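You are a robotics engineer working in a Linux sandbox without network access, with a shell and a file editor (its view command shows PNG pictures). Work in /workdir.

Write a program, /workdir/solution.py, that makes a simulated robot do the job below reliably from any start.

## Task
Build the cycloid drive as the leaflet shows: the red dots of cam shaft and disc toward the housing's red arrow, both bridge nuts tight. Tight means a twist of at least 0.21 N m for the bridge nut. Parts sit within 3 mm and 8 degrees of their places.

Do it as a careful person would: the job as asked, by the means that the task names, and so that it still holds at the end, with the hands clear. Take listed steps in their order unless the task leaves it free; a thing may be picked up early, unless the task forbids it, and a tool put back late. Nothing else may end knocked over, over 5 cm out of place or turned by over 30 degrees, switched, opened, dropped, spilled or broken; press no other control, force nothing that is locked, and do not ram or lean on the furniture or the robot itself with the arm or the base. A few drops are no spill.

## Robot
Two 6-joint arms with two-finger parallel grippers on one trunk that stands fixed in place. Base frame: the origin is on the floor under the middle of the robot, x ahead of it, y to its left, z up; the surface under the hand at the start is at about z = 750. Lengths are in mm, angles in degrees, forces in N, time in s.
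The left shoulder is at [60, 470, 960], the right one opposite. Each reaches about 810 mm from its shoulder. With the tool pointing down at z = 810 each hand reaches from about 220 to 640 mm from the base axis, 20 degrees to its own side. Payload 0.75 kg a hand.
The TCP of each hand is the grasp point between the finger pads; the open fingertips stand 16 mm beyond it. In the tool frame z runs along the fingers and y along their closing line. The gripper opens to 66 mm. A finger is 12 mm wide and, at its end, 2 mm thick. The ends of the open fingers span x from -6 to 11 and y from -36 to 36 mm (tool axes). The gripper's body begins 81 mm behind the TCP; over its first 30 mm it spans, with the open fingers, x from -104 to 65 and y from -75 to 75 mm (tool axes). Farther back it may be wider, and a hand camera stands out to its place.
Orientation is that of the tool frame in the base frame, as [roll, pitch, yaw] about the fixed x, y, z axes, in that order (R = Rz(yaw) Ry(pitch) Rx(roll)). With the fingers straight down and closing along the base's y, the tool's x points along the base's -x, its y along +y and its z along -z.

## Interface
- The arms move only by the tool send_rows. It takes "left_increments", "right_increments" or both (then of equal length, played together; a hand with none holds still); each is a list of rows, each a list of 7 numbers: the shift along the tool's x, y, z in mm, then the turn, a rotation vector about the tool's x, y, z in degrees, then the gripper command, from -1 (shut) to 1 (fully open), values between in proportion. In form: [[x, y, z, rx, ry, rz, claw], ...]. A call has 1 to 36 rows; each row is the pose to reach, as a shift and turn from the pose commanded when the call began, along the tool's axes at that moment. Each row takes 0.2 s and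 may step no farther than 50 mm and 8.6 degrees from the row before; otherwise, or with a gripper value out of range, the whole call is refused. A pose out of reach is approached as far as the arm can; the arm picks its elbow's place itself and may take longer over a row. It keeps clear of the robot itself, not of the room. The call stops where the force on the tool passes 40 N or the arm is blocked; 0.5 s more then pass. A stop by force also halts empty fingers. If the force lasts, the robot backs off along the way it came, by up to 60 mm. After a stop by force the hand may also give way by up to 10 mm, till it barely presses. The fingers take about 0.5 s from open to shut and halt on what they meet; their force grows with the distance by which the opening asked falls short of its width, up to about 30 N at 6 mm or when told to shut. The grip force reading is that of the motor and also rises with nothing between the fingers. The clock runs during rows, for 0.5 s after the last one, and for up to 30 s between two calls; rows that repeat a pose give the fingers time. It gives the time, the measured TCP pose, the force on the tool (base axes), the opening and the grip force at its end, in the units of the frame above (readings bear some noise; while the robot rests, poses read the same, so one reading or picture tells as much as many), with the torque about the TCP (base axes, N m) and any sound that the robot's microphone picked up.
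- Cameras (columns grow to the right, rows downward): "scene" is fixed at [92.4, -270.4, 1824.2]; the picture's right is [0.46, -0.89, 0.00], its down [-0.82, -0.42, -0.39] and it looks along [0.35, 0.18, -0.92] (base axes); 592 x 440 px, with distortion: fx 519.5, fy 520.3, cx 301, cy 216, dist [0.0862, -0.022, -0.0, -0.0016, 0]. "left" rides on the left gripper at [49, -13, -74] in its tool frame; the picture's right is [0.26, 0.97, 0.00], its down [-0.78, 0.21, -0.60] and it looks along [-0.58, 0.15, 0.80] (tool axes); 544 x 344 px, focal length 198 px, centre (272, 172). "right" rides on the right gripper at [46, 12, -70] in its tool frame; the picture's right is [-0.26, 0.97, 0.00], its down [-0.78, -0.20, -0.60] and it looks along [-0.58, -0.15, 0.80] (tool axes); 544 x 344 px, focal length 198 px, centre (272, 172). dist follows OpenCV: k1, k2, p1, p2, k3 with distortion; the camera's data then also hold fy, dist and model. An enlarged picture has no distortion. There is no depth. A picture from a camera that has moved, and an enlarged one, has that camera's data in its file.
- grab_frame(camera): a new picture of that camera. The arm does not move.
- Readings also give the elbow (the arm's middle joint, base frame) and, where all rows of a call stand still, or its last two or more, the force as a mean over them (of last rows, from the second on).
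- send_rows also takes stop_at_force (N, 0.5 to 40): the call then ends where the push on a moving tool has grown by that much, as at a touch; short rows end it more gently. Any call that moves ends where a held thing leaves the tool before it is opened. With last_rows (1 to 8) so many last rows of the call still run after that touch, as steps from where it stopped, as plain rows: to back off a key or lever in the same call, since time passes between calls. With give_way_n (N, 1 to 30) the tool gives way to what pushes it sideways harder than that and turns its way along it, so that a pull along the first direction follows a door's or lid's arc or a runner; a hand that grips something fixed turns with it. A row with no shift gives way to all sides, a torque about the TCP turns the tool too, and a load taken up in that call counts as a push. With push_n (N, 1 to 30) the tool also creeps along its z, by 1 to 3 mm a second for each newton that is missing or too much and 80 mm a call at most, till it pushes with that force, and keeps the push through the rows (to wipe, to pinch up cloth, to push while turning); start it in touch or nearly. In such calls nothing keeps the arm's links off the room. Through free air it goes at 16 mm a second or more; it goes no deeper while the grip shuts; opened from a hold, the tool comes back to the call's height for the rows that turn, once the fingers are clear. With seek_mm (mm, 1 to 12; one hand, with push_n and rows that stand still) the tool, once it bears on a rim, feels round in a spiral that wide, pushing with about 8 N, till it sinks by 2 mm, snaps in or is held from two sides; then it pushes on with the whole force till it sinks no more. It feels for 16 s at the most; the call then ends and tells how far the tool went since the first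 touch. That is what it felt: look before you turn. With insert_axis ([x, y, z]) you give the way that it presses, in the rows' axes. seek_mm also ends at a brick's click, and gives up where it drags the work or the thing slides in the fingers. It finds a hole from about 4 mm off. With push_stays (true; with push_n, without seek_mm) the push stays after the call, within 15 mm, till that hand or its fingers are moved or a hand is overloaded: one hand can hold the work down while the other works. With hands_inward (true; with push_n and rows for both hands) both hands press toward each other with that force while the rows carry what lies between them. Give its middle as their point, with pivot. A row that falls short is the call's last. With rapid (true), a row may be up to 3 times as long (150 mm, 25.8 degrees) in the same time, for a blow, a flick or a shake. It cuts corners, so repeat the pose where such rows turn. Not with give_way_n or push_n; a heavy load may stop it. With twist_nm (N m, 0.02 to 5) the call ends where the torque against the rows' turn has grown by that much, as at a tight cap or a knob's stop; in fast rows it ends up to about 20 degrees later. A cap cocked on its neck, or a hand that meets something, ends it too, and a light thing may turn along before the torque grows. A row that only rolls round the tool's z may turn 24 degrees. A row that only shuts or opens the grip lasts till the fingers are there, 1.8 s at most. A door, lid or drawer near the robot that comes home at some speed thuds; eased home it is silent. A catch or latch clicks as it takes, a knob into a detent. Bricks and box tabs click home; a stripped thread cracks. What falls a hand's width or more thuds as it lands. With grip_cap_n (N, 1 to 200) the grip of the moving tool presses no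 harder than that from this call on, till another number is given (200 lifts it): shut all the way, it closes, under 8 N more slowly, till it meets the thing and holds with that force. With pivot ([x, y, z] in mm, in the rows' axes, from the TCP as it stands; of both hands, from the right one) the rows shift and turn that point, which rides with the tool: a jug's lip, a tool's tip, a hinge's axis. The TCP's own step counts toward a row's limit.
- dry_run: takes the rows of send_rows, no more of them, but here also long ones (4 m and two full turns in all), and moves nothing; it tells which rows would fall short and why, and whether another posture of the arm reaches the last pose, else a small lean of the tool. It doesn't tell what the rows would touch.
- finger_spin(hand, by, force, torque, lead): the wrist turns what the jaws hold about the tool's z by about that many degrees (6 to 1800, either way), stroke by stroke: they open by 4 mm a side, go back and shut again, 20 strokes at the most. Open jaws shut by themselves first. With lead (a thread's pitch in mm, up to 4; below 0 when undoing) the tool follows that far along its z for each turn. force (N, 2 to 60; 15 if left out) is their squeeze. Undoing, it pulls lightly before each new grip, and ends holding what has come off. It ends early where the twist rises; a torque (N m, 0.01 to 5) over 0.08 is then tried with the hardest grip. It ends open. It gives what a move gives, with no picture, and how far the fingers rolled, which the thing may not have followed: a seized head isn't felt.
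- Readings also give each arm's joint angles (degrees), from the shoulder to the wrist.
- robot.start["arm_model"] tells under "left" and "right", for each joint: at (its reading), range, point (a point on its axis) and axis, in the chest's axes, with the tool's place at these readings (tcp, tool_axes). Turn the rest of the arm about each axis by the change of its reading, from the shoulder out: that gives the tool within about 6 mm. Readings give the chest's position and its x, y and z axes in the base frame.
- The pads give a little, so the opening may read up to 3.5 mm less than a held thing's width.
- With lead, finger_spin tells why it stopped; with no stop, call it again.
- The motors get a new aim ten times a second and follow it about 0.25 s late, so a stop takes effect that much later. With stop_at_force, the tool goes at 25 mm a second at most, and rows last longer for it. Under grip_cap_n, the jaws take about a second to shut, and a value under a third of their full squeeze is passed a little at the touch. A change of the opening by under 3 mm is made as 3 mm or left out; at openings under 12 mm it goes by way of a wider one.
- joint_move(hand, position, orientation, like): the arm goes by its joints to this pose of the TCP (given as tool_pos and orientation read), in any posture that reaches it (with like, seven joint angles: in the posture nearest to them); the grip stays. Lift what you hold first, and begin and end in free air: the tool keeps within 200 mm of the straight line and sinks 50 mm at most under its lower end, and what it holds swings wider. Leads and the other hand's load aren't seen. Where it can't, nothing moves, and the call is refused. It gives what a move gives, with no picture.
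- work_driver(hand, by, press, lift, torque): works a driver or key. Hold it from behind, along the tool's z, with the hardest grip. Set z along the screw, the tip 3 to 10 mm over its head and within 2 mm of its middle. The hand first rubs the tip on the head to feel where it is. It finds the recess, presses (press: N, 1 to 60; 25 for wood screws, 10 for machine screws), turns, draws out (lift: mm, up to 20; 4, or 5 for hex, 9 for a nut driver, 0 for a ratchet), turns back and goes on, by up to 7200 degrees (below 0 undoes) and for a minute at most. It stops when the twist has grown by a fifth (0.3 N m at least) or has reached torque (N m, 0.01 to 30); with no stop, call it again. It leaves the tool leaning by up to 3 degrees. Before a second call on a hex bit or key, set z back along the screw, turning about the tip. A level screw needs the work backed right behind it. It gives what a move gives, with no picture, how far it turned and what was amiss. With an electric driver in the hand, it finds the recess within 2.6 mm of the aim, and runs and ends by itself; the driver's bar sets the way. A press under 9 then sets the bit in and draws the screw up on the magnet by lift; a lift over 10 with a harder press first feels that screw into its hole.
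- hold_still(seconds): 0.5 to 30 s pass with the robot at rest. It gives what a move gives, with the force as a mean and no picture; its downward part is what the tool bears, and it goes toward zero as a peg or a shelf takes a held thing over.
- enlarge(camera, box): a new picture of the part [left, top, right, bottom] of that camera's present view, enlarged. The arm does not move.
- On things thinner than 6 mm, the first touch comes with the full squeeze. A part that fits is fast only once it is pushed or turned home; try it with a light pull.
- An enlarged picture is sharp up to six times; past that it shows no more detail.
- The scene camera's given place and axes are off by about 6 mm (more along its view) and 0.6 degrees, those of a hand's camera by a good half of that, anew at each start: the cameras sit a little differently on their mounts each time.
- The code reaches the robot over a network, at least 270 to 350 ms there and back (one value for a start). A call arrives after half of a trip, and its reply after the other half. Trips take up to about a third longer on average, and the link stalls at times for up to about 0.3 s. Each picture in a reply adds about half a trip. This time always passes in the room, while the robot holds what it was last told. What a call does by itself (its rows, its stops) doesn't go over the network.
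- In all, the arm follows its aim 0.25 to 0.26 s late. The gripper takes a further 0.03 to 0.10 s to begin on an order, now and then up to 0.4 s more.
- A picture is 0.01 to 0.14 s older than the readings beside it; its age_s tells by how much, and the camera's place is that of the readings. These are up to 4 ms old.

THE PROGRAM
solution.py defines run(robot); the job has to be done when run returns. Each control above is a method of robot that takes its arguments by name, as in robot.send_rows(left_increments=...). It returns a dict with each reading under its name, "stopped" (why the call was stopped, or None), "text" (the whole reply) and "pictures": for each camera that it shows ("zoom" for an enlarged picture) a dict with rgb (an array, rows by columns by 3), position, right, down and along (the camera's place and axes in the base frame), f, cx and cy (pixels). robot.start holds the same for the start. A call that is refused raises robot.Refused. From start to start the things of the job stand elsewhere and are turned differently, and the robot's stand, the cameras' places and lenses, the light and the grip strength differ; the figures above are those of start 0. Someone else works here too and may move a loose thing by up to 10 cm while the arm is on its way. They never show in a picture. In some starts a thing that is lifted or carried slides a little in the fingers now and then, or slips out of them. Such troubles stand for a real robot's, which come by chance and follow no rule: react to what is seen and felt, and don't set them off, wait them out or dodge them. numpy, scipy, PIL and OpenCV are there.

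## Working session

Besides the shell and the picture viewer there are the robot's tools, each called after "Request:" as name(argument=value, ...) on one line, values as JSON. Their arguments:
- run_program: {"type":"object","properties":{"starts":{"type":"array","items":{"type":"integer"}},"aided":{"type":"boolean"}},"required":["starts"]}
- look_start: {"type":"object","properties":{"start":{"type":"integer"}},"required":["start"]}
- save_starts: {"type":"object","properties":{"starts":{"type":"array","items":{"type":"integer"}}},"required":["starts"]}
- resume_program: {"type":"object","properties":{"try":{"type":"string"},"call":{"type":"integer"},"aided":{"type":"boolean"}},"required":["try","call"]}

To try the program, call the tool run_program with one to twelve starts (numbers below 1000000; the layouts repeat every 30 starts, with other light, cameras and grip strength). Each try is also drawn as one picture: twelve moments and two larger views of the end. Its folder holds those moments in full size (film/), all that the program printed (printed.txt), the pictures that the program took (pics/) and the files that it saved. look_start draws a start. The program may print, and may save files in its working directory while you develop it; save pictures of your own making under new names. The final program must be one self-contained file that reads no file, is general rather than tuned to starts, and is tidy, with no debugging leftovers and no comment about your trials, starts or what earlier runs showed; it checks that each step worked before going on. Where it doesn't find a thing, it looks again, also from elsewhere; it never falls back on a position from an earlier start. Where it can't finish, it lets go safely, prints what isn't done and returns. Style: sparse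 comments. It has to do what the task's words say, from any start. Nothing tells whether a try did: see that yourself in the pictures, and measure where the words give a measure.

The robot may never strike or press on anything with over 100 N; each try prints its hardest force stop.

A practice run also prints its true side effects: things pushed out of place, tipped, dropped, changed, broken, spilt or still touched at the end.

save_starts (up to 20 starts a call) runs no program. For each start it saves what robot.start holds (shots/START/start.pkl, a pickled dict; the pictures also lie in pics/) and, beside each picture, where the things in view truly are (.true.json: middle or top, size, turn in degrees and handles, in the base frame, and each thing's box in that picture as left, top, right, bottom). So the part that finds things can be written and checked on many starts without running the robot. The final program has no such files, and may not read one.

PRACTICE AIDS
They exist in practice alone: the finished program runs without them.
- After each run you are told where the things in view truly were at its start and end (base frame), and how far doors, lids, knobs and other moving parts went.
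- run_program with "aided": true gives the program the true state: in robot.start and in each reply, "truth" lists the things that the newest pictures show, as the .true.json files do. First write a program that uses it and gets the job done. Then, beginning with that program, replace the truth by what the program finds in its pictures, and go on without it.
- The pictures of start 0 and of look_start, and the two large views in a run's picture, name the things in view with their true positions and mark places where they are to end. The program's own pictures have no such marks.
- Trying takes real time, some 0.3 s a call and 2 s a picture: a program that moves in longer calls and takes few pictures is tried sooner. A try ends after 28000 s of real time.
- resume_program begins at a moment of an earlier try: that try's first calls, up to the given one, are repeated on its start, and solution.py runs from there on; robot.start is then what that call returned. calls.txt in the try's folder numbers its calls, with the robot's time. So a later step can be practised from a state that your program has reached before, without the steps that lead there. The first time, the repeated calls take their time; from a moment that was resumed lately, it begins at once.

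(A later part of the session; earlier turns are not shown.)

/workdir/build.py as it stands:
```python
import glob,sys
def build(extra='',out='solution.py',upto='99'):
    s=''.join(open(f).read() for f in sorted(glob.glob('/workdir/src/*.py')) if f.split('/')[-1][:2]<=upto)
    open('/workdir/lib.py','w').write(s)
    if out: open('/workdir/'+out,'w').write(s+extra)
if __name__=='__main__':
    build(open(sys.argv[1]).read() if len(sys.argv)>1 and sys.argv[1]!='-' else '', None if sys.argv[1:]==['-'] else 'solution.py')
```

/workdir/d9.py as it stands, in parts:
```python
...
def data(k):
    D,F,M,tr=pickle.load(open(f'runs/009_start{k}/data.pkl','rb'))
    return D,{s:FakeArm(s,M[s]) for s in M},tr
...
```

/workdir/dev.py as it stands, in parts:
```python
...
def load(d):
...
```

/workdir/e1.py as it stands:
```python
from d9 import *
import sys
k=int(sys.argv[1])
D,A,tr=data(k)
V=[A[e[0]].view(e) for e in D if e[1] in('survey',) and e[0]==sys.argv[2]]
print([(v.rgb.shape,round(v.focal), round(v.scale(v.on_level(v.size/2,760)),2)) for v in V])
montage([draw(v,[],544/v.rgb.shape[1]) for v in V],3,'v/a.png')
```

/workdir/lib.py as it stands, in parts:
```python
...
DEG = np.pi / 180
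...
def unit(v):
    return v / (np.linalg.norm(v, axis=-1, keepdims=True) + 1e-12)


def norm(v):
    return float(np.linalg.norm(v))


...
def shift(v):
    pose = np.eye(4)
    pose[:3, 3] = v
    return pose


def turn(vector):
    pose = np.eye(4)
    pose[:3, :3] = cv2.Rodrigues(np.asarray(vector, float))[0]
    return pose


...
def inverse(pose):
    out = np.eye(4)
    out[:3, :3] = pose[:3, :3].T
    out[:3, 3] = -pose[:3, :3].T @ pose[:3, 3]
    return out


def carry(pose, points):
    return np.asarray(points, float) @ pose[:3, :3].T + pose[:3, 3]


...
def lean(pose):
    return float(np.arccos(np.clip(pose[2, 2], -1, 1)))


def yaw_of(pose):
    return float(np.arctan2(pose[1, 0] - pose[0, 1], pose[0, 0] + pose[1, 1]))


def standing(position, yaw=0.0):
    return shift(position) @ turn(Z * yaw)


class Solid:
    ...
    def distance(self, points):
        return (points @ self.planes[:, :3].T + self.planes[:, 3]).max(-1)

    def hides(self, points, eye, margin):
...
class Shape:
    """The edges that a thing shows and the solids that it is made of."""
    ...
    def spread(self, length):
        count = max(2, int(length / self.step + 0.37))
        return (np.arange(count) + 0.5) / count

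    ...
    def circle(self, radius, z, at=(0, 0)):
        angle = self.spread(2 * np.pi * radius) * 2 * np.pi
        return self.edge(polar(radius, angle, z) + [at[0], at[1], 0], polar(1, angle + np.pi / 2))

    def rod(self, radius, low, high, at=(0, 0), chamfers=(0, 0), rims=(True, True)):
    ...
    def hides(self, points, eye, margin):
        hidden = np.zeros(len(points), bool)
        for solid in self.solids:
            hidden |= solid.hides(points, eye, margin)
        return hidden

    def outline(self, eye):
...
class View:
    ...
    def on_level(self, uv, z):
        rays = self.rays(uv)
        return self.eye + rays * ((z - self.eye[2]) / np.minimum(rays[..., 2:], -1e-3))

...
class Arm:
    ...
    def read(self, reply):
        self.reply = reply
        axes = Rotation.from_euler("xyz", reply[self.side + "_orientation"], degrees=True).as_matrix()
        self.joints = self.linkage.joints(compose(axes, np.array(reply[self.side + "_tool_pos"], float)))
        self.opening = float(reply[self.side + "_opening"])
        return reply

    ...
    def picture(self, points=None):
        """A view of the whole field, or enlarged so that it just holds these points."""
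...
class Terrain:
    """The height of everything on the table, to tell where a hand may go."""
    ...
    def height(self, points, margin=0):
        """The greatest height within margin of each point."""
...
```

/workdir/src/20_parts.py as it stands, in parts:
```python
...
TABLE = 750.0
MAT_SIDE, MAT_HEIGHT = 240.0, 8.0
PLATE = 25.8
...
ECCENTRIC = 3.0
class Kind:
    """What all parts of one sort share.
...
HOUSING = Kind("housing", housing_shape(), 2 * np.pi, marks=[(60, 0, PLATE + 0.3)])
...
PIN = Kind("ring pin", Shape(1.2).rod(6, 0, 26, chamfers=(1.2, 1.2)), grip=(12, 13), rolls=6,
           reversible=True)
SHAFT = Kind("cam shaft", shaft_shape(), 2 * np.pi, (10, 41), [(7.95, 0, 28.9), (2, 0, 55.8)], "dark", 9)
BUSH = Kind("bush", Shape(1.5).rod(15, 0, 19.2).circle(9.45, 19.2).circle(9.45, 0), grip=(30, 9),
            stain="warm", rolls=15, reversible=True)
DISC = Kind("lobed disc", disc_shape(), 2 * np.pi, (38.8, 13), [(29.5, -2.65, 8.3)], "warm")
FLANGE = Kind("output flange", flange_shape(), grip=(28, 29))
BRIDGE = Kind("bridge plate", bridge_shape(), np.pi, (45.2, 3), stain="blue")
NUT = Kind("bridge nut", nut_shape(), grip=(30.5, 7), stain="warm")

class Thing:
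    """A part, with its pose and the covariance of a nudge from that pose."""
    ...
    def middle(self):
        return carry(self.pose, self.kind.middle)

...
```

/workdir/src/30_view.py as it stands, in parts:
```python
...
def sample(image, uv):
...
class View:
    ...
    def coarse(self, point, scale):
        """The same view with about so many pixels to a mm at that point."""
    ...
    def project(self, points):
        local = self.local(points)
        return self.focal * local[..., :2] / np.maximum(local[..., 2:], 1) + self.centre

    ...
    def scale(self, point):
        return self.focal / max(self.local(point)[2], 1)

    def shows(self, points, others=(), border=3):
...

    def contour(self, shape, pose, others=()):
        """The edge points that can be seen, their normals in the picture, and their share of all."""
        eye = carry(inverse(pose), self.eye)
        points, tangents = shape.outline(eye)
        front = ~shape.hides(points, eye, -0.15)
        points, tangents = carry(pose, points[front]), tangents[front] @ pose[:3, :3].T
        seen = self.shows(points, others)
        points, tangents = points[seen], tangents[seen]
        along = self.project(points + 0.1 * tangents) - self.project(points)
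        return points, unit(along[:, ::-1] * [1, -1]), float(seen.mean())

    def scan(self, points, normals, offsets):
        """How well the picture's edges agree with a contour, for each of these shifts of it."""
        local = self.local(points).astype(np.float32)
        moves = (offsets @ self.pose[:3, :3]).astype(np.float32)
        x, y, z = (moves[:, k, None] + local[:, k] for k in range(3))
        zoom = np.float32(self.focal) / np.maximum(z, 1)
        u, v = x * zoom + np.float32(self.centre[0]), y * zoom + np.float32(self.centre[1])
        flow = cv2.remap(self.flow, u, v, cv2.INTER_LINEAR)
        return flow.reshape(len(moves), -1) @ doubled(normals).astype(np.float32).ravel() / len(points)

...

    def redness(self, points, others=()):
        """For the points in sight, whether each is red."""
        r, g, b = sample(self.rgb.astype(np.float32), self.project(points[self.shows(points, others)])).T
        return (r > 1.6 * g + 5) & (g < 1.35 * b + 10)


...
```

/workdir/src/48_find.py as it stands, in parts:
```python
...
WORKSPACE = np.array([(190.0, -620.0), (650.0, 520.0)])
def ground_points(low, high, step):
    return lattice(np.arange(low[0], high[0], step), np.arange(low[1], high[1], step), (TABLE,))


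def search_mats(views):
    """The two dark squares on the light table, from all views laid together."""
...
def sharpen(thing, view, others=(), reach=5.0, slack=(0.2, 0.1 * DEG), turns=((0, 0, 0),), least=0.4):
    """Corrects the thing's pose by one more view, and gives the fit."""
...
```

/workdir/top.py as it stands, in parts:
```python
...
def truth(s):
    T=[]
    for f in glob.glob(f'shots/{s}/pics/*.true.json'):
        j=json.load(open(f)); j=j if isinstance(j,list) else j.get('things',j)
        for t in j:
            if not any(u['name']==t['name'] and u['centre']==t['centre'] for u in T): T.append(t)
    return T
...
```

View /workdir/v/a.png

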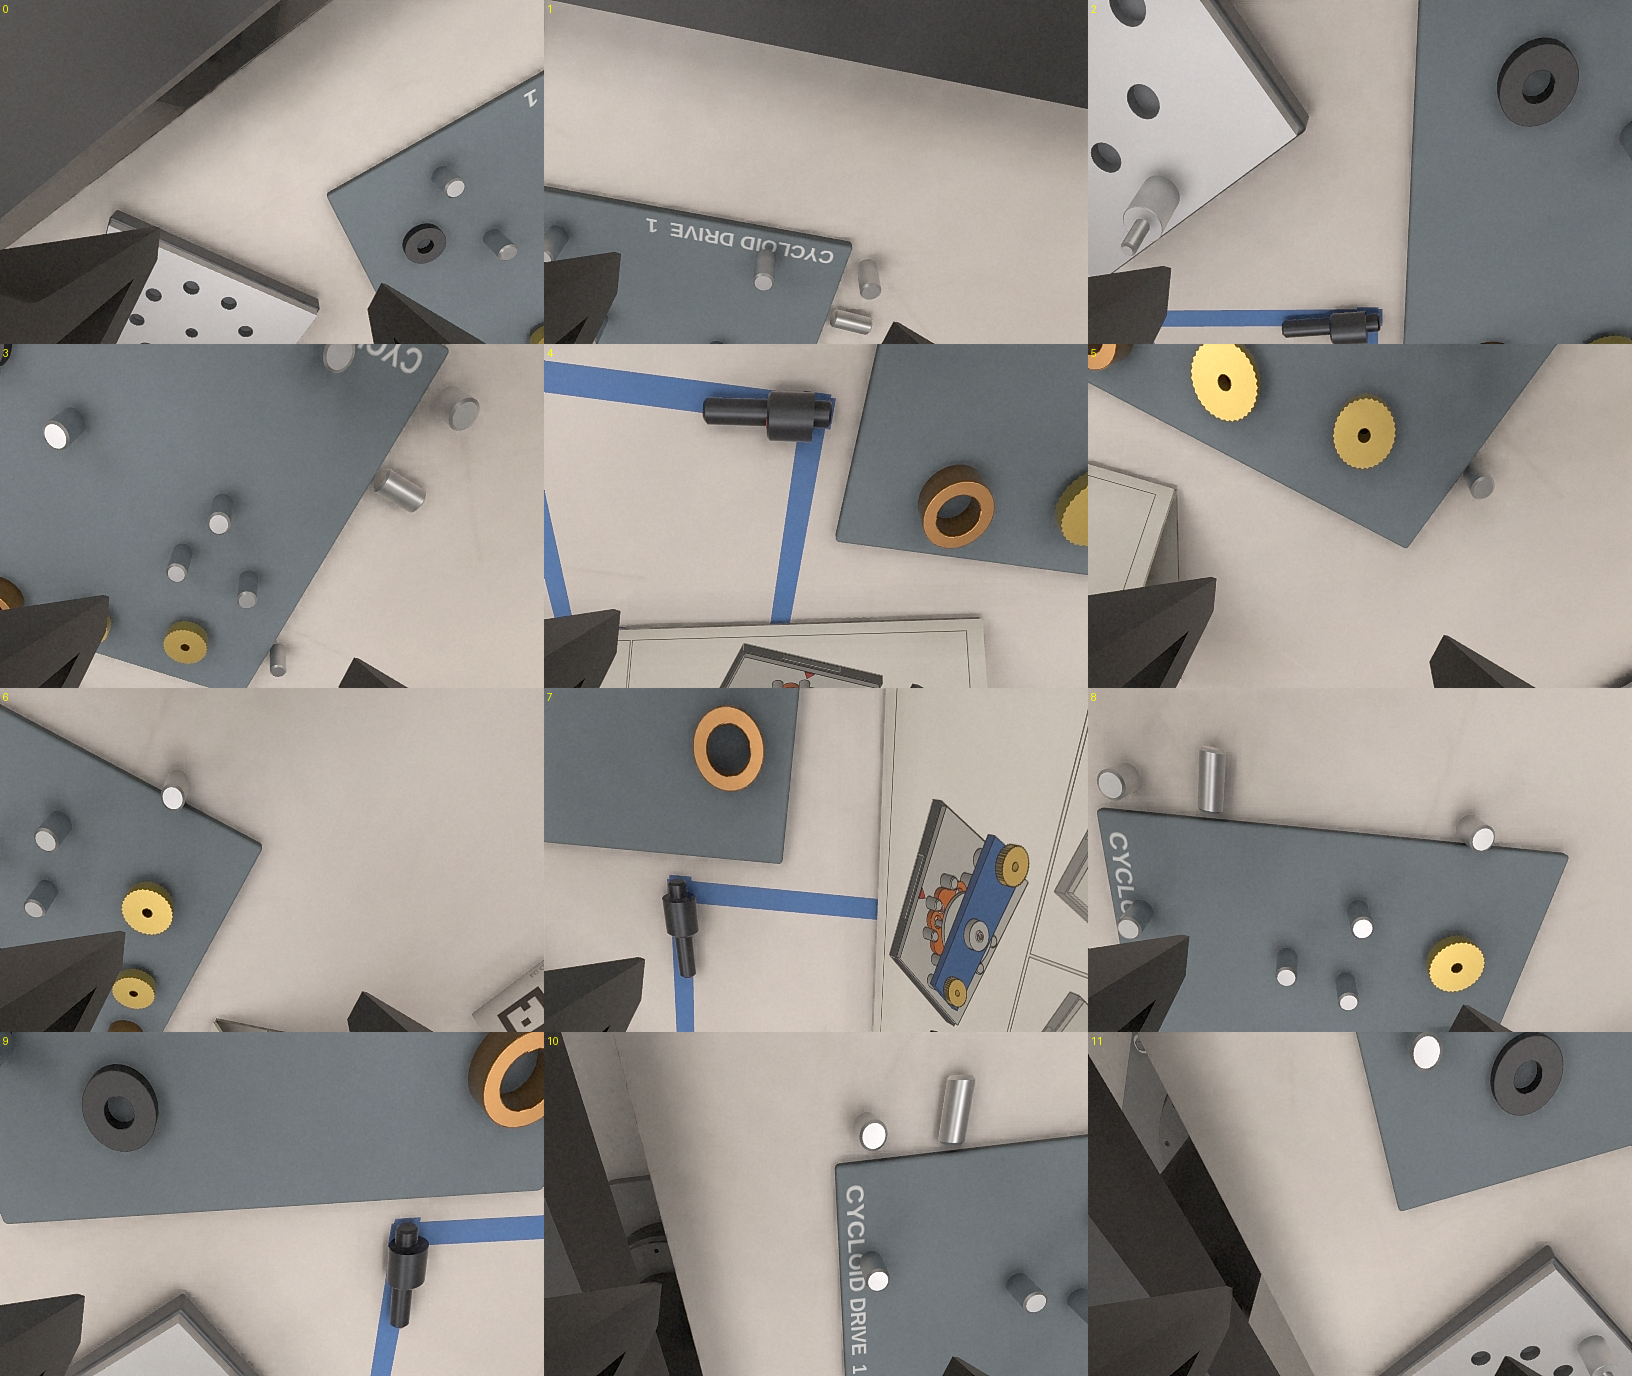

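```bash
cd /workdir && cat c2.py; cat montage.py; python3 - <<'EOF'
import pickle,numpy as np
C=pickle.load(open('/workdir/cal9.pkl','rb')); print(type(C),[type(x) for x in C[0]]); print(C[0][1])
EOF
python3 e1.py 0 right
```

```text
from d9 import *
import time,sys
CAL={}
for k in range(12):
    D,A,tr=data(k); T={t['name']:t for t in tr}; Ht=T['drive housing']; S=[]; H=None; t0=time.time(); log=[]
    for s in ('right','left'):
        a=A[s]; a.errors=ARM_USUAL.copy()
        for e in D:
            if e[0]==s and e[1]=='fingers':
                v=a.view(e); f=sight_fingers(a,v,v.opening); S.append(Sighting(a,f,None,(.3,.2*DEG)))
        adjust(S)
        for e in D:
            if e[0]==s and e[1] in('find','housing'):
                v=a.view(e)
                n=sum(x.arm is a and x.thing is not None for x in S)
                if H is None: f=search_housing(v,v.on_level(v.size/2,776),130)
                else: f=search_housing(v,H.pose[:3,3],60 if n<3 else 24)
                log.append(f'{f.score:.2f}' if f else '--')
                if f and f.score>.55 and f.share>.4:
                    if H is None: H=Thing(HOUSING,standing([*f.pose[:2,3],750],yaw_of(f.pose)))
                    S.append(Sighting(a,f,H,(.5,.15*DEG))); r=adjust(S)
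    print(k,' '.join(log),round(time.time()-t0,1))
    print('   H',H.pose[:2,3]-Ht['centre'][:2],round(wrap(yaw_of(H.pose)-(Ht['yaw']-90)*DEG)/DEG,1),'rms',np.sqrt((r**2).mean()).round(2),'max',np.linalg.norm(r,axis=1).max().round(1))
    for s in A: print('   ',A[s].errors[:12]/DEG,A[s].errors[12:15],A[s].errors[15:]/DEG)
    CAL[k]=({s:A[s].errors for s in A},H.pose)
pickle.dump(CAL,open('cal9.pkl','wb'))
import sys, numpy as np
from PIL import Image, ImageDraw
def montage(files, cols, out, scale=1.0, labels=None):
    ims=[Image.open(f).convert('RGB') if isinstance(f,str) else Image.fromarray(f) for f in files]
    ims=[i.resize((int(i.width*scale),int(i.height*scale)),Image.LANCZOS) if scale!=1 else i for i in ims]
    w=max(i.width for i in ims);h=max(i.height for i in ims)
    rows=(len(ims)+cols-1)//cols
    M=Image.new('RGB',(w*cols,h*rows))
    d=ImageDraw.Draw(M)
    for k,i in enumerate(ims):
        M.paste(i,((k%cols)*w,(k//cols)*h))
        d.text(((k%cols)*w+3,(k//cols)*h+3),str(labels[k] if labels else k),fill=(255,255,0))
    M.save(out)
if __name__=='__main__':
    montage(sys.argv[4:],int(sys.argv[2]),sys.argv[1],float(sys.argv[3]),[f.split('/')[-1] for f in sys.argv[4:]])
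<class 'dict'> [<class 'dict'>, <class 'numpy.ndarray'>]
[[ 9.65008347e-01 -2.62219166e-01  0.00000000e+00  4.19424694e+02]
 [ 2.62219166e-01  9.65008347e-01  0.00000000e+00 -1.36596525e+02]
 [ 0.00000000e+00  0.00000000e+00  1.00000000e+00  7.50000000e+02]
 [ 0.00000000e+00  0.00000000e+00  0.00000000e+00  1.00000000e+00]]
[((344, 544, 3), 346, np.float64(1.48)), ((344, 544, 3), 264, np.float64(0.97)), ((344, 544, 3), 303, np.float64(1.2)), ((344, 544, 3), 263, np.float64(0.98)), ((344, 544, 3), 263, np.float64(0.98)), ((344, 544, 3), 301, np.float64(1.18)), ((344, 544, 3), 271, np.float64(1.02)), ((344, 544, 3), 346, np.float64(1.46))]
```

View /workdir/v/a.png

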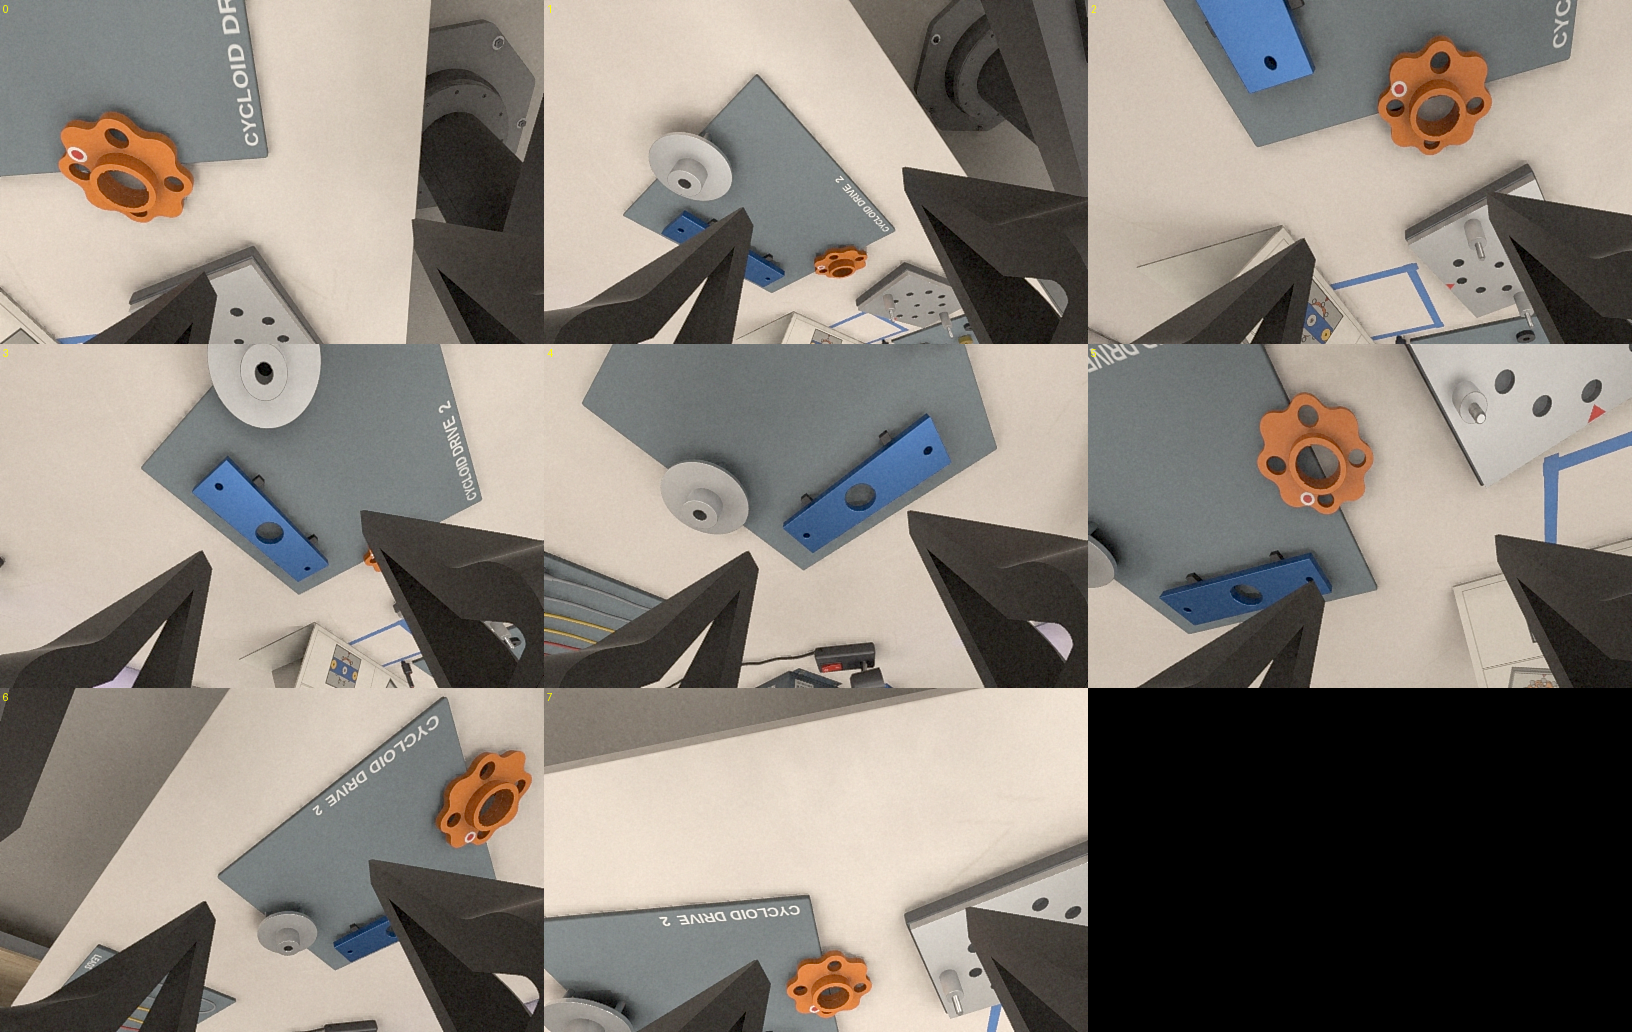

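```bash
cd /workdir && python3 - <<'EOF'
import re
s=open('src/20_parts.py').read()
s=s.replace('''(2, 0, 55.8)], "dark", 9)''','''(2, 0, 55.8)], rolls=9)''')
s=s.replace('''NUT = Kind("bridge nut"''','''STAND = Kind("stand", Shape(1.5).rod(17.5, 0, 10).circle(6.5, 10))
NUT = Kind("bridge nut"''')
open('src/20_parts.py','w').write(s)
s=open('src/30_view.py').read()
s=s.replace('''    def redness(self''','''    def likely(self, kind, points):
        """Whether the picture around each point has the colour, or enough edges, for such a part."""
        r, g, b = cv2.split(self.rgb.astype(np.float32))
        if kind.stain:
            sign = (r > 1.5 * b + 4) if kind.stain == "warm" else (b > 1.45 * r + 4)
        else:
            sign = np.linalg.norm(self.flow, axis=2) > 0.6
        size = max(3, int(min(kind.span, 50) * self.scale(points.mean(0))))
        return sample(cv2.blur(sign.astype(np.float32), (size, size)), self.project(points)) > 0.12

    def redness(self''')
open('src/30_view.py','w').write(s)
s=open('src/48_find.py').read()
s+='''

def rests(kind, step):
    """The ways in which such a part may rest, with its middle over the origin."""
    def yaws(arc, radius):
        count = int(arc * radius / (2.5 * step)) + 1
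        return [turn(Z * arc * k / count) for k in range(count)]

    poses = yaws(kind.period, ECCENTRIC if kind is SHAFT else kind.radius)
    if kind.rolls:
        poses += [yaw @ turn(Y * np.pi / 2) for yaw in yaws(np.pi * (2 - kind.reversible), kind.span / 2)]
    if kind is BUSH:
        poses += [yaw @ turn(Y * 24 * DEG) for yaw in yaws(2 * np.pi, 5)]
    poses = [pose @ shift(-kind.middle) for pose in poses]
    return [shift(-Z * carry(pose, kind.corners)[:, 2].min()) @ pose for pose in poses]


def candidates(kind, view, ground, points, step, count):
    """The likeliest poses of such a part on these points of the ground, by one view."""
    points = points[view.shows(points + kind.middle, border=8)]
    if len(points):
        points = points[view.coarse(points.mean(0), 1.8 / step).likely(kind, points + kind.middle)]
    tiles = (points[:, :2] // max(64, kind.span)) @ [1, 100]
    poses, found = rests(kind, step), []
    for tile in np.unique(tiles):
        places = points[tiles == tile]
        centre = places.mean(0)
        small, scores = view.coarse(centre, 1.8 / step), np.zeros((len(poses), len(places)))
        for row, pose in zip(scores, poses):
            edge, normals = small.silhouette(kind.shape, shift(centre) @ pose)
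            thin = slice(None, None, len(edge) // 60 + 1)
            row[:] = small.scan(edge[thin], normals[thin], places - centre)
        best = scores.max(0)
        while best.max() > 0.22:
            k = best.argmax()
            found.append((best[k], shift(places[k]) @ poses[scores[:, k].argmax()]))
            best[np.linalg.norm(places - places[k], axis=1) < min(kind.span / 2, 20)] = 0
    return sorted(found, key=lambda item: -item[0])[:count]


def clash(thing, other):
    """Whether two things would fill the same room."""
    def inside(a, b):
        points = carry(inverse(b.pose) @ a.pose, np.r_[0.6 * a.kind.corners + 0.4 * a.kind.middle, [a.kind.middle]])
        return any(solid.distance(points).min() < -0.5 for solid in b.shape.solids)

    near = norm(thing.middle - other.middle) < (thing.kind.span + other.kind.span) / 2
    return near and (inside(thing, other) or inside(other, thing))


def search_parts(kind, count, views, ground, known, low, high):
    """Up to so many parts of a kind that several views agree on, best first."""
    step = float(np.clip(kind.span / 28, 1.8, 3.5))
    points = ground_points(low, high, step)
    points[:, 2] = ground.height(points) + (RAILS if kind is BRIDGE else 0)
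    others = [thing.body for thing in known]
    guesses = [(score, pose, view) for view in views
               for score, pose in candidates(kind, view, ground, points, step, count + 2)]
    tried, found = [], []
    for _, pose, first in sorted(guesses, key=lambda item: -item[0]):
        thing = Thing(kind, pose, 2.5, 8 * DEG)
        if any(clash(thing, other) for other in known + [t for t in found if t.score > 0.6]):
            continue
        if sum(norm(thing.middle - middle) < 6 for middle in tried) > 1 or len(tried) > 6 + 3 * count:
            continue
        tried.append(thing.middle)
        scores = []
        for view in [first] + sorted((v for v in views if v is not first), key=lambda v: -v.scale(thing.middle)):
            if len(scores) < 4 and view.shows(carry(thing.pose, kind.corners[::5]), others).mean() > 0.6:
                scores.append(sharpen(thing, view, others, 4 if scores else 2, (1.0, 0.3 * DEG)).score)
        thing.scores=scores
        thing.score = np.mean((sorted(scores)[::-1] + [0.3, 0.3])[:max(2, len(scores) - 1)])
        found.append(thing)
    chosen = []
    for thing in sorted(found, key=lambda t: -t.score):
        if not any(clash(thing, other) for other in known + chosen):
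            chosen.append(thing)
    return chosen
'''
open('src/48_find.py','w').write(s)
s=open('src/30_view.py').read()
old=s[s.index('    def contour('):s.index('    def scan(')]
new='''    def silhouette(self, shape, pose):
        """The edge points that face the camera, and their normals in the picture."""
        eye = carry(inverse(pose), self.eye)
        points, tangents = shape.outline(eye)
        front = ~shape.hides(points, eye, -0.15)
        points, tangents = carry(pose, points[front]), tangents[front] @ pose[:3, :3].T
        along = self.project(points + 0.1 * tangents) - self.project(points)
        return points, unit(along[:, ::-1] * [1, -1])

    def contour(self, shape, pose, others=()):
        """The part of the silhouette that is in sight, and its share of the whole."""
        points, normals = self.silhouette(shape, pose)
        seen = self.shows(points, others)
        return points[seen], normals[seen], float(seen.mean())

'''
s=s.replace(old,new)
open('src/30_view.py','w').write(s)
s=open('src/20_parts.py').read()
s=s.replace("MAT_SIDE, MAT_HEIGHT = 240.0, 8.0","MAT_SIDE, MAT_HEIGHT, RAILS = 240.0, 8.0, 7.0")
open('src/20_parts.py','w').write(s)
EOF
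python3 build.py -
cat > e2.py <<'EOF'
from d9 import *
from top import truth
import time,sys,lib
CAL=pickle.load(open('cal9.pkl','rb'))
NAME={'bronze bush':'bush'}
for k in map(int,sys.argv[1:]):
    D,A,tr=data(k); tr=truth(k) if k else tr
    for s in A: A[s].errors=CAL[k][0][s]
    V=[A[e[0]].view(e) for e in D if e[1] in('survey','find')]
    H=Thing(HOUSING,CAL[k][1]); mats=search_mats(V)
    for m in mats:
        for v in V: sharpen(m,v,reach=5,slack=(1.5,.3*DEG))
        m.pose=standing([*m.pose[:2,3],750],yaw_of(m.pose))
    ground=Terrain(750,[H.body]+[m.body for m in mats],900); known=[H]
    print('start',k)
    for kind,n in ((BRIDGE,1),(DISC,1),(FLANGE,1),(NUT,2),(BUSH,1),(STAND,1),(SHAFT,1),(PIN,9)):
        t0=time.time(); F=search_parts(kind,n,V,ground,known,*WORKSPACE); known+=F[:n]
        T=[t for t in tr if NAME.get(t['name'],t['name'])==kind.name]; out=[]
        for f in F[:n+2]:
            d=[norm(f.middle-t['centre']) for t in T]; j=int(np.argmin(d)) if d else None
            out.append(f"{f.score:.2f}/{len(f.scores)}"+(f"({d[j]:.0f},{lean(f.pose)/DEG-T[j]['tilt']:.0f})" if d and d[j]<15 else f"[{f.middle[0]:.0f},{f.middle[1]:.0f}]"))
        print(f'  {kind.name[:8]:8} {time.time()-t0:.1f}s',*out[:n],'|',*out[n:])
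EOF
python3 e2.py 0 1
```

```text
start 0
  bridge p 1.1s 0.92/4(2,2) | 0.40/3[549,-19] 0.30/2[596,-140]
  lobed di 2.8s 0.88/4(3,0) | 0.23/4[524,82] 0.22/4[433,124]
  output f 1.4s 0.68/3(3,1) | 0.33/1[201,-106] 0.32/4[632,-223]
  bridge n 1.7s 0.80/4(3,1) 0.77/4[526,86] | 0.58/4[322,20] 0.22/4[496,-301]
  bush     2.7s 0.87/4(4,0) | 0.29/4[321,51] 0.27/4[307,-1]
  stand    2.3s 0.40/4[398,66] | 0.31/4[403,17] 0.30/4[492,285]
  cam shaf 26.6s 0.62/4(5,3) | 0.36/4[557,39] 0.32/1[362,240]
  ring pin 6.9s 0.67/4(4,0) 0.67/3(3,0) 0.66/4(3,1) 0.65/4(3,1) 0.64/4(3,4) 0.61/4(4,2) 0.61/4(4,0) 0.59/2(4,0) 0.57/1[457,-154] | 0.51/1[458,-125] 0.48/4[388,-106]
start 1
  bridge p 1.5s 0.97/4(4,1) | 0.42/4[448,25] 0.35/1[626,-62]
  lobed di 2.1s 0.87/4(4,0) | 0.28/1[479,212] 0.25/4[476,294]
  output f 1.4s 0.82/4(3,0) | 0.31/1[646,-104] 0.29/4[496,164]
  bridge n 1.3s 0.87/3[489,224] 0.76/4(10,6) | 0.71/4[496,164] 0.31/2[651,86]
  bush     2.2s 0.87/4(7,1) | 0.49/1[646,-32] 0.44/1[650,-51]
  stand    1.9s 0.41/4[623,94] | 0.37/4[351,161] 0.36/2[645,-98]
  cam shaf 26.1s 0.42/3[308,-224] | 0.32/4[471,372] 0.31/3[415,329]
  ring pin 6.1s 0.77/3(9,0) 0.77/4(8,0) 0.75/3(7,0) 0.74/4(9,0) 0.72/4(8,0) 0.66/4(9,0) 0.65/4(8,1) 0.57/3[303,-311] 0.55/2(6,2) | 0.46/1[284,-3] 0.46/1[319,14]
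```

```bash
cd /workdir && python3 - <<'EOF'
s=open('src/20_parts.py').read()
s=s.replace('''(2, 0, 55.8)], rolls=9)''','''(2, 0, 55.8)], "dark", 9)''')
s=s.replace('''.circle(6.5, 10))''','''.circle(6.5, 10), stain="dark")''')
open('src/20_parts.py','w').write(s)
s=open('src/30_view.py').read()
old=s[s.index('    def likely('):s.index('    def redness(')]
new='''    def likely(self, kind, points):
        """Whether the picture around each point has enough edges and colour for such a part."""
        r, g, b = cv2.split(self.rgb.astype(np.float32))
        signs = [np.linalg.norm(self.flow, axis=2) > 0.6]
        if kind.stain:
            signs.append({"warm": r > 1.5 * b + 4, "blue": b > 1.45 * r + 4,
                          "dark": g < 0.33 * np.percentile(g[::3, ::3], 97)}[kind.stain])
        size, uv = max(3, int(min(kind.span, 40) * self.scale(points.mean(0)))), self.project(points)
        return np.all([sample(cv2.blur(sign.astype(np.float32), (size, size)), uv) > 0.1 for sign in signs], 0)

'''
s=s.replace(old,new)
open('src/30_view.py','w').write(s)
s=open('src/48_find.py').read()
s=s.replace('''        poses += [yaw @ turn(Y * np.pi / 2) for yaw in yaws(np.pi * (2 - kind.reversible), kind.span / 2)]
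''','''        poses += [yaw @ turn(Y * np.pi / 2) @ turn(Z * roll * np.pi / 2)
                  for yaw in yaws(np.pi * (2 - kind.reversible), kind.span / 2.5)
                  for roll in ((-1, 0, 1) if kind.period else (0,))]
''')
open('src/48_find.py','w').write(s)
EOF
python3 build.py -
cat > e3.py <<'EOF'
from d9 import *
import lib
CAL=pickle.load(open('cal9.pkl','rb'))
D,A,tr=data(1)
for s in A: A[s].errors=CAL[1][0][s]
V=[A[e[0]].view(e) for e in D if e[1]=='survey' and e[0]=='left']
# stand dims
for i,uv in ((0,(425,243)),(2,(450,82)),(9,(120,75)),(11,(438,42))): print(V[i].on_level(uv,768), V[i].rgb[uv[1]+20,uv[0]+20])
p=V[9].on_level((120,75),768)-[0,0,10]
from scipy.optimize import minimize
best=[]
for R in (15,16,17,18,19):
  for h in (4,6,8,10):
    sh=Shape(1.5).rod(R,0,h); k=Kind('s',sh); t=Thing(k,standing(p),3,1*DEG); t.spread[2,2]=1
    sc=[sharpen(t,V[i],reach=5,slack=(1,.3*DEG)).score for i in (9,2,11,0)]
    best.append((np.mean(sc),R,h,t.pose[:3,3]))
for b in sorted(best,key=lambda b:-b[0])[:5]: print(b)
_,R,h,p=max(best,key=lambda b:b[0])
for r in (5,5.5,6,6.5,7):
    k=Kind('s',Shape(1.5).rod(R,0,h).circle(r,h)); t=Thing(k,standing(p),3,1*DEG)
    print(r,np.mean([sharpen(t,V[i],reach=5,slack=(1,.3*DEG)).score for i in (9,2,11,0)]))
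EOF
python3 e3.py; python3 e2.py 0 1
```

```text
[346.45 161.92 768.  ] [73 79 82]
[347.4  160.22 768.  ] [44 42 42]
[351.24 162.54 768.  ] [49 46 47]
[349.39 162.86 768.  ] [51 49 48]
(np.float64(0.7179861584042408), 15, 6, array([351.81, 160.45, 752.96]))
(np.float64(0.673184565113095), 15, 4, array([351.22, 160.61, 756.04]))
(np.float64(0.5672089939784017), 15, 8, array([350.25, 161.48, 757.8 ]))
(np.float64(0.5334011081258189), 15, 10, array([349.37, 161.46, 756.74]))
(np.float64(0.5319255070181774), 16, 4, array([351.47, 160.93, 758.03]))
5 0.6932249210497182
5.5 0.7316908705697183
6 0.8030405633124357
6.5 0.7525932483216403
7 0.6709992891850359
start 0
  bridge p 1.1s 0.92/4(2,2) | 0.40/3[549,-19] 0.30/2[596,-140]
  lobed di 2.9s 0.88/4(3,0) | 0.23/4[524,82] 0.22/4[433,124]
  output f 1.2s 0.68/3(3,1) | 0.33/1[201,-106] 0.32/4[632,-223]
  bridge n 1.7s 0.80/4(3,1) 0.77/4[526,86] | 0.58/4[322,20] 0.23/4[352,3]
  bush     2.3s 0.87/4(4,0) | 0.27/4[307,-1] 0.20/4[521,62]
  stand    1.8s 0.40/4[398,66] | 0.31/4[403,17] 0.30/2[343,240]
  cam shaf 33.8s 0.63/4(6,2) | 0.37/4[556,41] 0.27/4[479,128]
  ring pin 5.7s 0.67/4(4,0) 0.67/3(3,0) 0.66/4(3,1) 0.65/4(3,1) 0.64/4(3,4) 0.61/4(4,2) 0.61/4(4,0) 0.59/2(4,0) 0.57/1[457,-154] | 0.51/1[458,-125] 0.48/4[388,-106]
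start 1
  bridge p 1.1s 0.97/4(4,1) | 0.38/4[443,20] 0.35/1[626,-62]
  lobed di 1.8s 0.87/4(4,0) | 0.28/1[479,212] 0.25/4[476,294]
  output f 1.1s 0.82/4(3,0) | 0.31/1[646,-104] 0.29/4[496,164]
  bridge n 1.1s 0.87/3[489,224] 0.76/4(10,6) | 0.71/4[496,164] 0.31/2[651,86]
  bush     1.9s 0.87/4(7,1) | 0.52/1[641,-33] 0.32/3[481,184]
  stand    1.4s 0.41/4[623,94] | 0.37/4[351,161] 0.36/2[645,-98]
  cam shaf 30.0s 0.56/4(7,1) | 0.42/3[308,-224] 0.33/4[310,-261]
  ring pin 5.0s 0.77/3(9,0) 0.77/4(8,0) 0.75/3(7,0) 0.74/4(9,0) 0.72/4(8,0) 0.66/4(9,0) 0.65/4(8,1) 0.57/3[303,-311] 0.55/2(6,2) | 0.46/1[284,-3] 0.46/1[319,14]
```

```bash
cd /workdir && python3 - <<'EOF'
s=open('src/20_parts.py').read()
s=s.replace('''Shape(1.5).rod(17.5, 0, 10).circle(6.5, 10)''','''Shape(1.5).rod(15, 0, 6).circle(6, 6)''')
open('src/20_parts.py','w').write(s)
s=open('src/30_view.py').read()
old=s[s.index('    def likely('):s.index('    def redness(')]
new='''    def likely(self, kind, points):
        """Whether the picture around each point has the edges and the colour for such a part."""
        def share(sign, window):
            size = max(3, int(window * self.scale(points.mean(0))))
            return sample(cv2.blur(sign.astype(np.float32), (size, size)), self.project(points))

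        r, g, b = cv2.split(self.rgb.astype(np.float32))
        good = share(np.linalg.norm(self.flow, axis=2) > 0.6, min(kind.span, 60)) > 0.12
        if kind.stain == "dark":
            dark = g < 0.33 * np.percentile(g[::3, ::3], 97)
            good &= (share(dark, 18) > 0.3) & (share(dark, 70) < 0.45)
        elif kind.stain:
            good &= share(r > 1.5 * b + 4 if kind.stain == "warm" else b > 1.45 * r + 4, kind.radius * 1.5) > 0.25
        return good

'''
s=s.replace(old,new)
open('src/30_view.py','w').write(s)
EOF
python3 build.py -; python3 e2.py 0 1 2 3 4 5 > e2a.txt & python3 e2.py 6 7 8 9 10 11 > e2b.txt; wait; cat e2a.txt e2b.txt | cut -c1-210
```

```text
start 0
  bridge p 0.5s 0.92/4(2,2) |
  lobed di 1.6s 0.88/4(3,0) | 0.22/4[433,124] 0.19/4[318,18]
  output f 1.2s 0.68/3(3,1) | 0.33/1[201,-106] 0.32/4[632,-223]
  bridge n 3.3s 0.80/4(3,1) 0.77/4[526,86] | 0.58/4[322,20]
  bush     5.6s 0.87/4(4,0) |
  stand    5.2s 0.77/4[399,63] | 0.33/4[555,240] 0.30/0[534,-445]
  cam shaf 22.3s 0.63/4(6,2) | 0.32/1[362,240] 0.29/4[519,142]
  ring pin 8.3s 0.67/4(4,0) 0.67/3(3,0) 0.66/4(3,1) 0.65/4(3,1) 0.64/4(3,4) 0.61/4(4,2) 0.61/4(4,0) 0.59/2(4,0) 0.57/1[457,-154] | 0.51/1[458,-125] 0.48/4[388,-106]
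start 1
  bridge p 0.9s 0.97/4(4,1) | 0.24/3[432,-354]
  lobed di 2.0s 0.87/4(4,0) | 0.29/3[488,227] 0.26/4[497,161]
  output f 1.7s 0.82/4(3,0) | 0.31/1[646,-104] 0.29/4[496,164]
  bridge n 2.5s 0.87/3[489,224] 0.76/4(10,6) | 0.72/4[497,164] 0.31/2[651,86]
  bush     2.7s 0.91/4(7,1) | 0.33/2[644,90] 0.25/3[632,50]
  stand    1.8s 0.71/4[352,161] | 0.35/4[472,90] 0.30/0[370,-440]
  cam shaf 21.9s 0.56/4(7,1) | 0.31/4[401,273] 0.31/3[415,329]
  ring pin 8.4s 0.77/3(9,0) 0.77/4(8,0) 0.75/3(7,0) 0.74/4(9,0) 0.72/4(8,0) 0.66/4(9,0) 0.65/4(8,1) 0.57/3[303,-311] 0.55/2(6,2) | 0.46/1[284,-3] 0.46/1[319,14]
start 2
  bridge p 0.7s 0.95/4(8,1) | 0.21/4[536,-448]
  lobed di 1.2s 0.84/4(8,0) | 0.26/3[463,246] 0.24/4[482,103]
  output f 1.5s 0.77/2(9,1) | 0.34/3[625,-250] 0.32/2[641,-11]
  bridge n 2.1s 0.81/3(5,1) 0.79/4[481,105] | 0.64/4[534,16] 0.36/3[651,-247]
  bush     2.6s 0.84/4(8,-1) | 0.31/3[645,-247] 0.19/3[345,-391]
  stand    1.9s 0.69/4[352,62] | 0.36/4[514,289] 0.32/3[649,-190]
  cam shaf 21.5s 0.56/4(10,-3) | 0.34/3[372,-132] 0.30/4[406,184]
  ring pin 7.4s 0.76/4(5,1) 0.75/4(5,0) 0.75/4(5,0) 0.74/4(5,0) 0.73/4(5,0) 0.69/3(5,0) 0.54/3[578,-136] 0.48/1(4,2) 0.48/1[353,-155] | 0.48/1(5,0) 0.43/1[428,-193]
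start 3
  bridge p 0.8s 0.90/2(8,2) |
  lobed di 2.0s 0.79/4(7,1) | 0.23/3[536,288] 0.19/3[521,364]
  output f 1.5s 0.72/4(9,0) | 0.32/1[193,304] 0.22/3[437,-60]
  bridge n 2.1s 0.85/3[522,359] 0.83/4(10,1) | 0.46/2[568,376]
  bush     2.6s 0.82/2(12,1) | 0.25/4[523,262]
  stand    2.4s 0.79/4[393,173] | 0.30/0[546,-330] 0.30/0[424,-418]
  cam shaf 20.2s 0.76/4(3,1) | 0.34/1[366,212] 0.32/4[481,362]
  ring pin 7.3s 0.76/2(5,1) 0.74/4(7,1) 0.71/4(9,0) 0.70/4(9,0) 0.70/4(9,2) 0.69/4(9,0) 0.69/4(10,0) 0.63/4(10,0) 0.52/4[357,-240] | 0.49/4[331,321] 0.49/4[357,-307]
start 4
  bridge p 0.9s 0.95/4(6,1) |
  lobed di 1.7s 0.90/4(5,0) | 0.24/2[384,291] 0.22/4[457,370]
  output f 1.5s 0.79/4(6,1) | 0.24/2[201,304] 0.23/4[376,132]
  bridge n 2.6s 0.88/4[459,370] 0.84/4(6,2) | 0.52/4[566,111]
  bush     2.5s 0.88/4(5,-1) | 0.26/4[555,129]
  stand    2.0s 0.82/4[392,168] | 0.30/0[519,-343] 0.30/0[395,-397]
  cam shaf 18.6s 0.68/4(7,0) | 0.32/2[481,254] 0.30/4[398,156]
  ring pin 7.9s 0.77/4(5,0) 0.74/4(5,0) 0.72/4(6,0) 0.71/3(5,0) 0.69/2(6,0) 0.68/4(6,1) 0.60/2(6,1) 0.57/1[341,25] 0.56/4(6,1) | 0.54/1[394,37] 0.51/1[366,40]
start 5
  bridge p 0.9s 0.93/4(0,1) |
  lobed di 1.9s 0.79/4(3,0) | 0.23/4[494,252] 0.21/2[430,212]
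  output f 1.7s 0.79/4(1,0) | 0.31/1[209,-106] 0.27/2[198,298]
  bridge n 2.1s 0.86/2(3,-1) 0.80/4(3,2) | 0.58/4[440,220]
  bush     3.0s 0.81/2(6,1) | 0.27/4[424,203]
  stand    2.4s 0.78/4[400,217] | 0.30/0[404,-323] 0.30/0[528,-258]
  cam shaf 22.7s 0.66/4[518,179] | 0.34/4[362,-180] 0.34/4[501,172]
  ring pin 5.5s 0.74/2(3,1) 0.73/3(3,1) 0.73/3(3,0) 0.67/2(3,0) 0.61/3(2,1) 0.58/4(2,0) 0.54/2(2,1) 0.51/1(2,1) 0.49/3[417,-24] | 0.45/4[340,-261] 0.44/1[347,21]
start 6
  bridge p 0.3s 0.91/3(4,2) |
  lobed di 1.5s 0.83/4(4,-0) | 0.25/4[387,282] 0.23/3[579,176]
  output f 1.1s 0.79/3(4,0) | 0.34/3[250,-276] 0.34/1[198,304]
  bridge n 2.8s 0.85/4(1,1) 0.73/3[584,179] | 0.63/4[420,57] 0.11/4[404,-242]
  bush     5.7s 0.89/4(5,-1) |
  stand    5.4s 0.67/4[445,113] | 0.35/3[566,293] 0.31/1[604,235]
  cam shaf 18.7s 0.74/2(6,1) | 0.36/4[388,-370] 0.31/4[386,184]
  ring pin 8.2s 0.79/3(1,0) 0.76/2(3,1) 0.75/4(2,1) 0.72/3(2,1) 0.70/4(3,0) 0.65/4(2,0) 0.59/4(2,1) 0.51/4[389,-354] 0.50/1[427,-85] | 0.47/1[416,-89] 0.46/1[440,-53]
start 7
  bridge p 0.7s 0.94/4(2,1) | 0.35/4[512,-459]
  lobed di 1.4s 0.84/2(2,0) | 0.25/4[500,130]
  output f 1.2s 0.79/2(1,0) | 0.35/1[646,-47] 0.30/2[603,-221]
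  bridge n 1.9s 0.75/4[498,128] 0.70/4(4,6) | 0.67/4[460,14] 0.37/1[638,-209]
  bush     2.9s 0.69/4(2,18) | 0.34/4[628,-289] 0.31/1[638,-201]
  stand    2.9s 0.66/4[322,52] | 0.32/1[305,240] 0.30/0[464,-449]
  cam shaf 19.3s 0.68/4(2,0) | 0.28/3[304,-367] 0.27/3[408,174]
  ring pin 7.0s 0.80/4(2,0) 0.72/3(1,0) 0.68/4(2,0) 0.64/3(1,0) 0.61/4(1,0) 0.49/2(1,1) 0.46/1[310,-169] 0.46/2(1,1) 0.45/1[332,-115] | 0.45/2[568,-139] 0.44/1[366,-191]
start 8
  bridge p 0.4s 0.93/4(3,2) | 0.35/4[516,-388]
  lobed di 1.3s 0.91/4(3,0) | 0.22/3[558,246]
  output f 1.3s 0.86/4(3,1) | 0.38/1[202,312] 0.38/1[214,-410]
  bridge n 4.2s 0.87/4(3,1) 0.82/3[583,132] | 0.64/4[498,18]
  bush     3.2s 0.84/4(4,-0) | 0.27/4[431,-359]
  stand    2.7s 0.77/4[447,66] | 0.30/0[500,-498] 0.30/0[568,-406]
  cam shaf 20.7s 0.34/4[498,156] | 0.33/4[441,-385] 0.32/3[533,192]
  ring pin 7.5s 0.81/2[429,-95] 0.80/2[454,-81] 0.78/3(3,1) 0.78/3(9,7) 0.75/4(2,0) 0.73/4(2,1) 0.70/3(3,1) 0.70/3(2,1) 0.67/4(2,1) | 0.65/4(2,0) 0.60/3[387,233]
start 9
  bridge p 0.5s 0.93/4(3,1) |
  lobed di 1.5s 0.90/4(3,0) | 0.25/3[472,264]
  output f 1.6s 0.83/4(2,0) | 0.44/1[232,-271] 0.32/1[201,-104]
  bridge n 2.3s 0.85/4[473,261] 0.85/3(1,1) | 0.60/4[616,58] 0.26/4[593,73]
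  bush     2.8s 0.80/4(4,-0) | 0.24/4[600,80]
  stand    2.3s 0.81/4[447,114] | 0.30/0[572,-436] 0.30/0[444,-456]
  cam shaf 20.0s 0.72/4(6,1) | 0.33/4[525,150] 0.32/3[487,174]
  ring pin 8.0s 0.72/3(0,0) 0.71/4(1,0) 0.71/2(1,0) 0.69/3(1,1) 0.68/4(1,1) 0.66/4(1,1) 0.66/4(2,0) 0.63/3(2,0) 0.59/3(1,1) | 0.53/1[435,-145] 0.44/1[450,-168]
start 10
  bridge p 0.7s 0.91/4(4,1) | 0.32/2[382,-316]
  lobed di 1.2s 0.80/2(4,1) | 0.27/3[366,297] 0.21/4[442,121]
  output f 1.8s 0.79/3(4,1) | 0.24/4[418,296] 0.23/4[448,125]
  bridge n 2.2s 0.85/3(7,1) 0.80/4[427,191] | 0.65/4[443,116] 0.35/3[545,-91]
  bush     2.5s 0.90/4(6,0) | 0.64/3[549,-95] 0.45/3[562,-31]
  stand    2.0s 0.66/4[294,117] | 0.30/0[428,-359] 0.30/0[285,-435]
  cam shaf 19.5s 0.74/4(5,0) | 0.39/4[371,196] 0.34/2[404,272]
  ring pin 7.5s 0.75/4(7,0) 0.71/2(7,1) 0.69/2(6,1) 0.62/2(6,0) 0.61/4(5,5) 0.61/2(5,0) 0.54/1[387,-108] 0.53/1[354,-57] 0.45/1[348,-146] | 0.43/1[298,-88] 0.41/1[315,-60]
start 11
  bridge p 0.6s 0.96/4(3,1) |
  lobed di 1.8s 0.88/4(2,0) | 0.24/4[430,306] 0.20/4[460,127]
  output f 1.7s 0.86/3(2,0) | 0.27/4[541,-177] 0.26/4[584,108]
  bridge n 2.6s 0.86/4(4,1) 0.82/4[377,225] | 0.64/4[464,124] 0.36/4[566,98]
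  bush     3.3s 0.88/4(4,0) | 0.44/4[566,-64] 0.42/2[581,-131]
  stand    2.4s 0.77/4[297,114] | 0.30/0[321,-436] 0.30/0[433,-409]
  cam shaf 21.5s 0.66/3(4,0) | 0.33/3[324,-331] 0.31/4[318,284]
  ring pin 7.5s 0.74/4(1,0) 0.71/4(2,0) 0.70/4(1,0) 0.69/4(2,0) 0.69/4(2,0) 0.68/3(2,0) 0.67/2(1,0) 0.59/2(2,0) 0.58/2[305,-104] | 0.56/1[304,-44] 0.55/1[294,-72]
```

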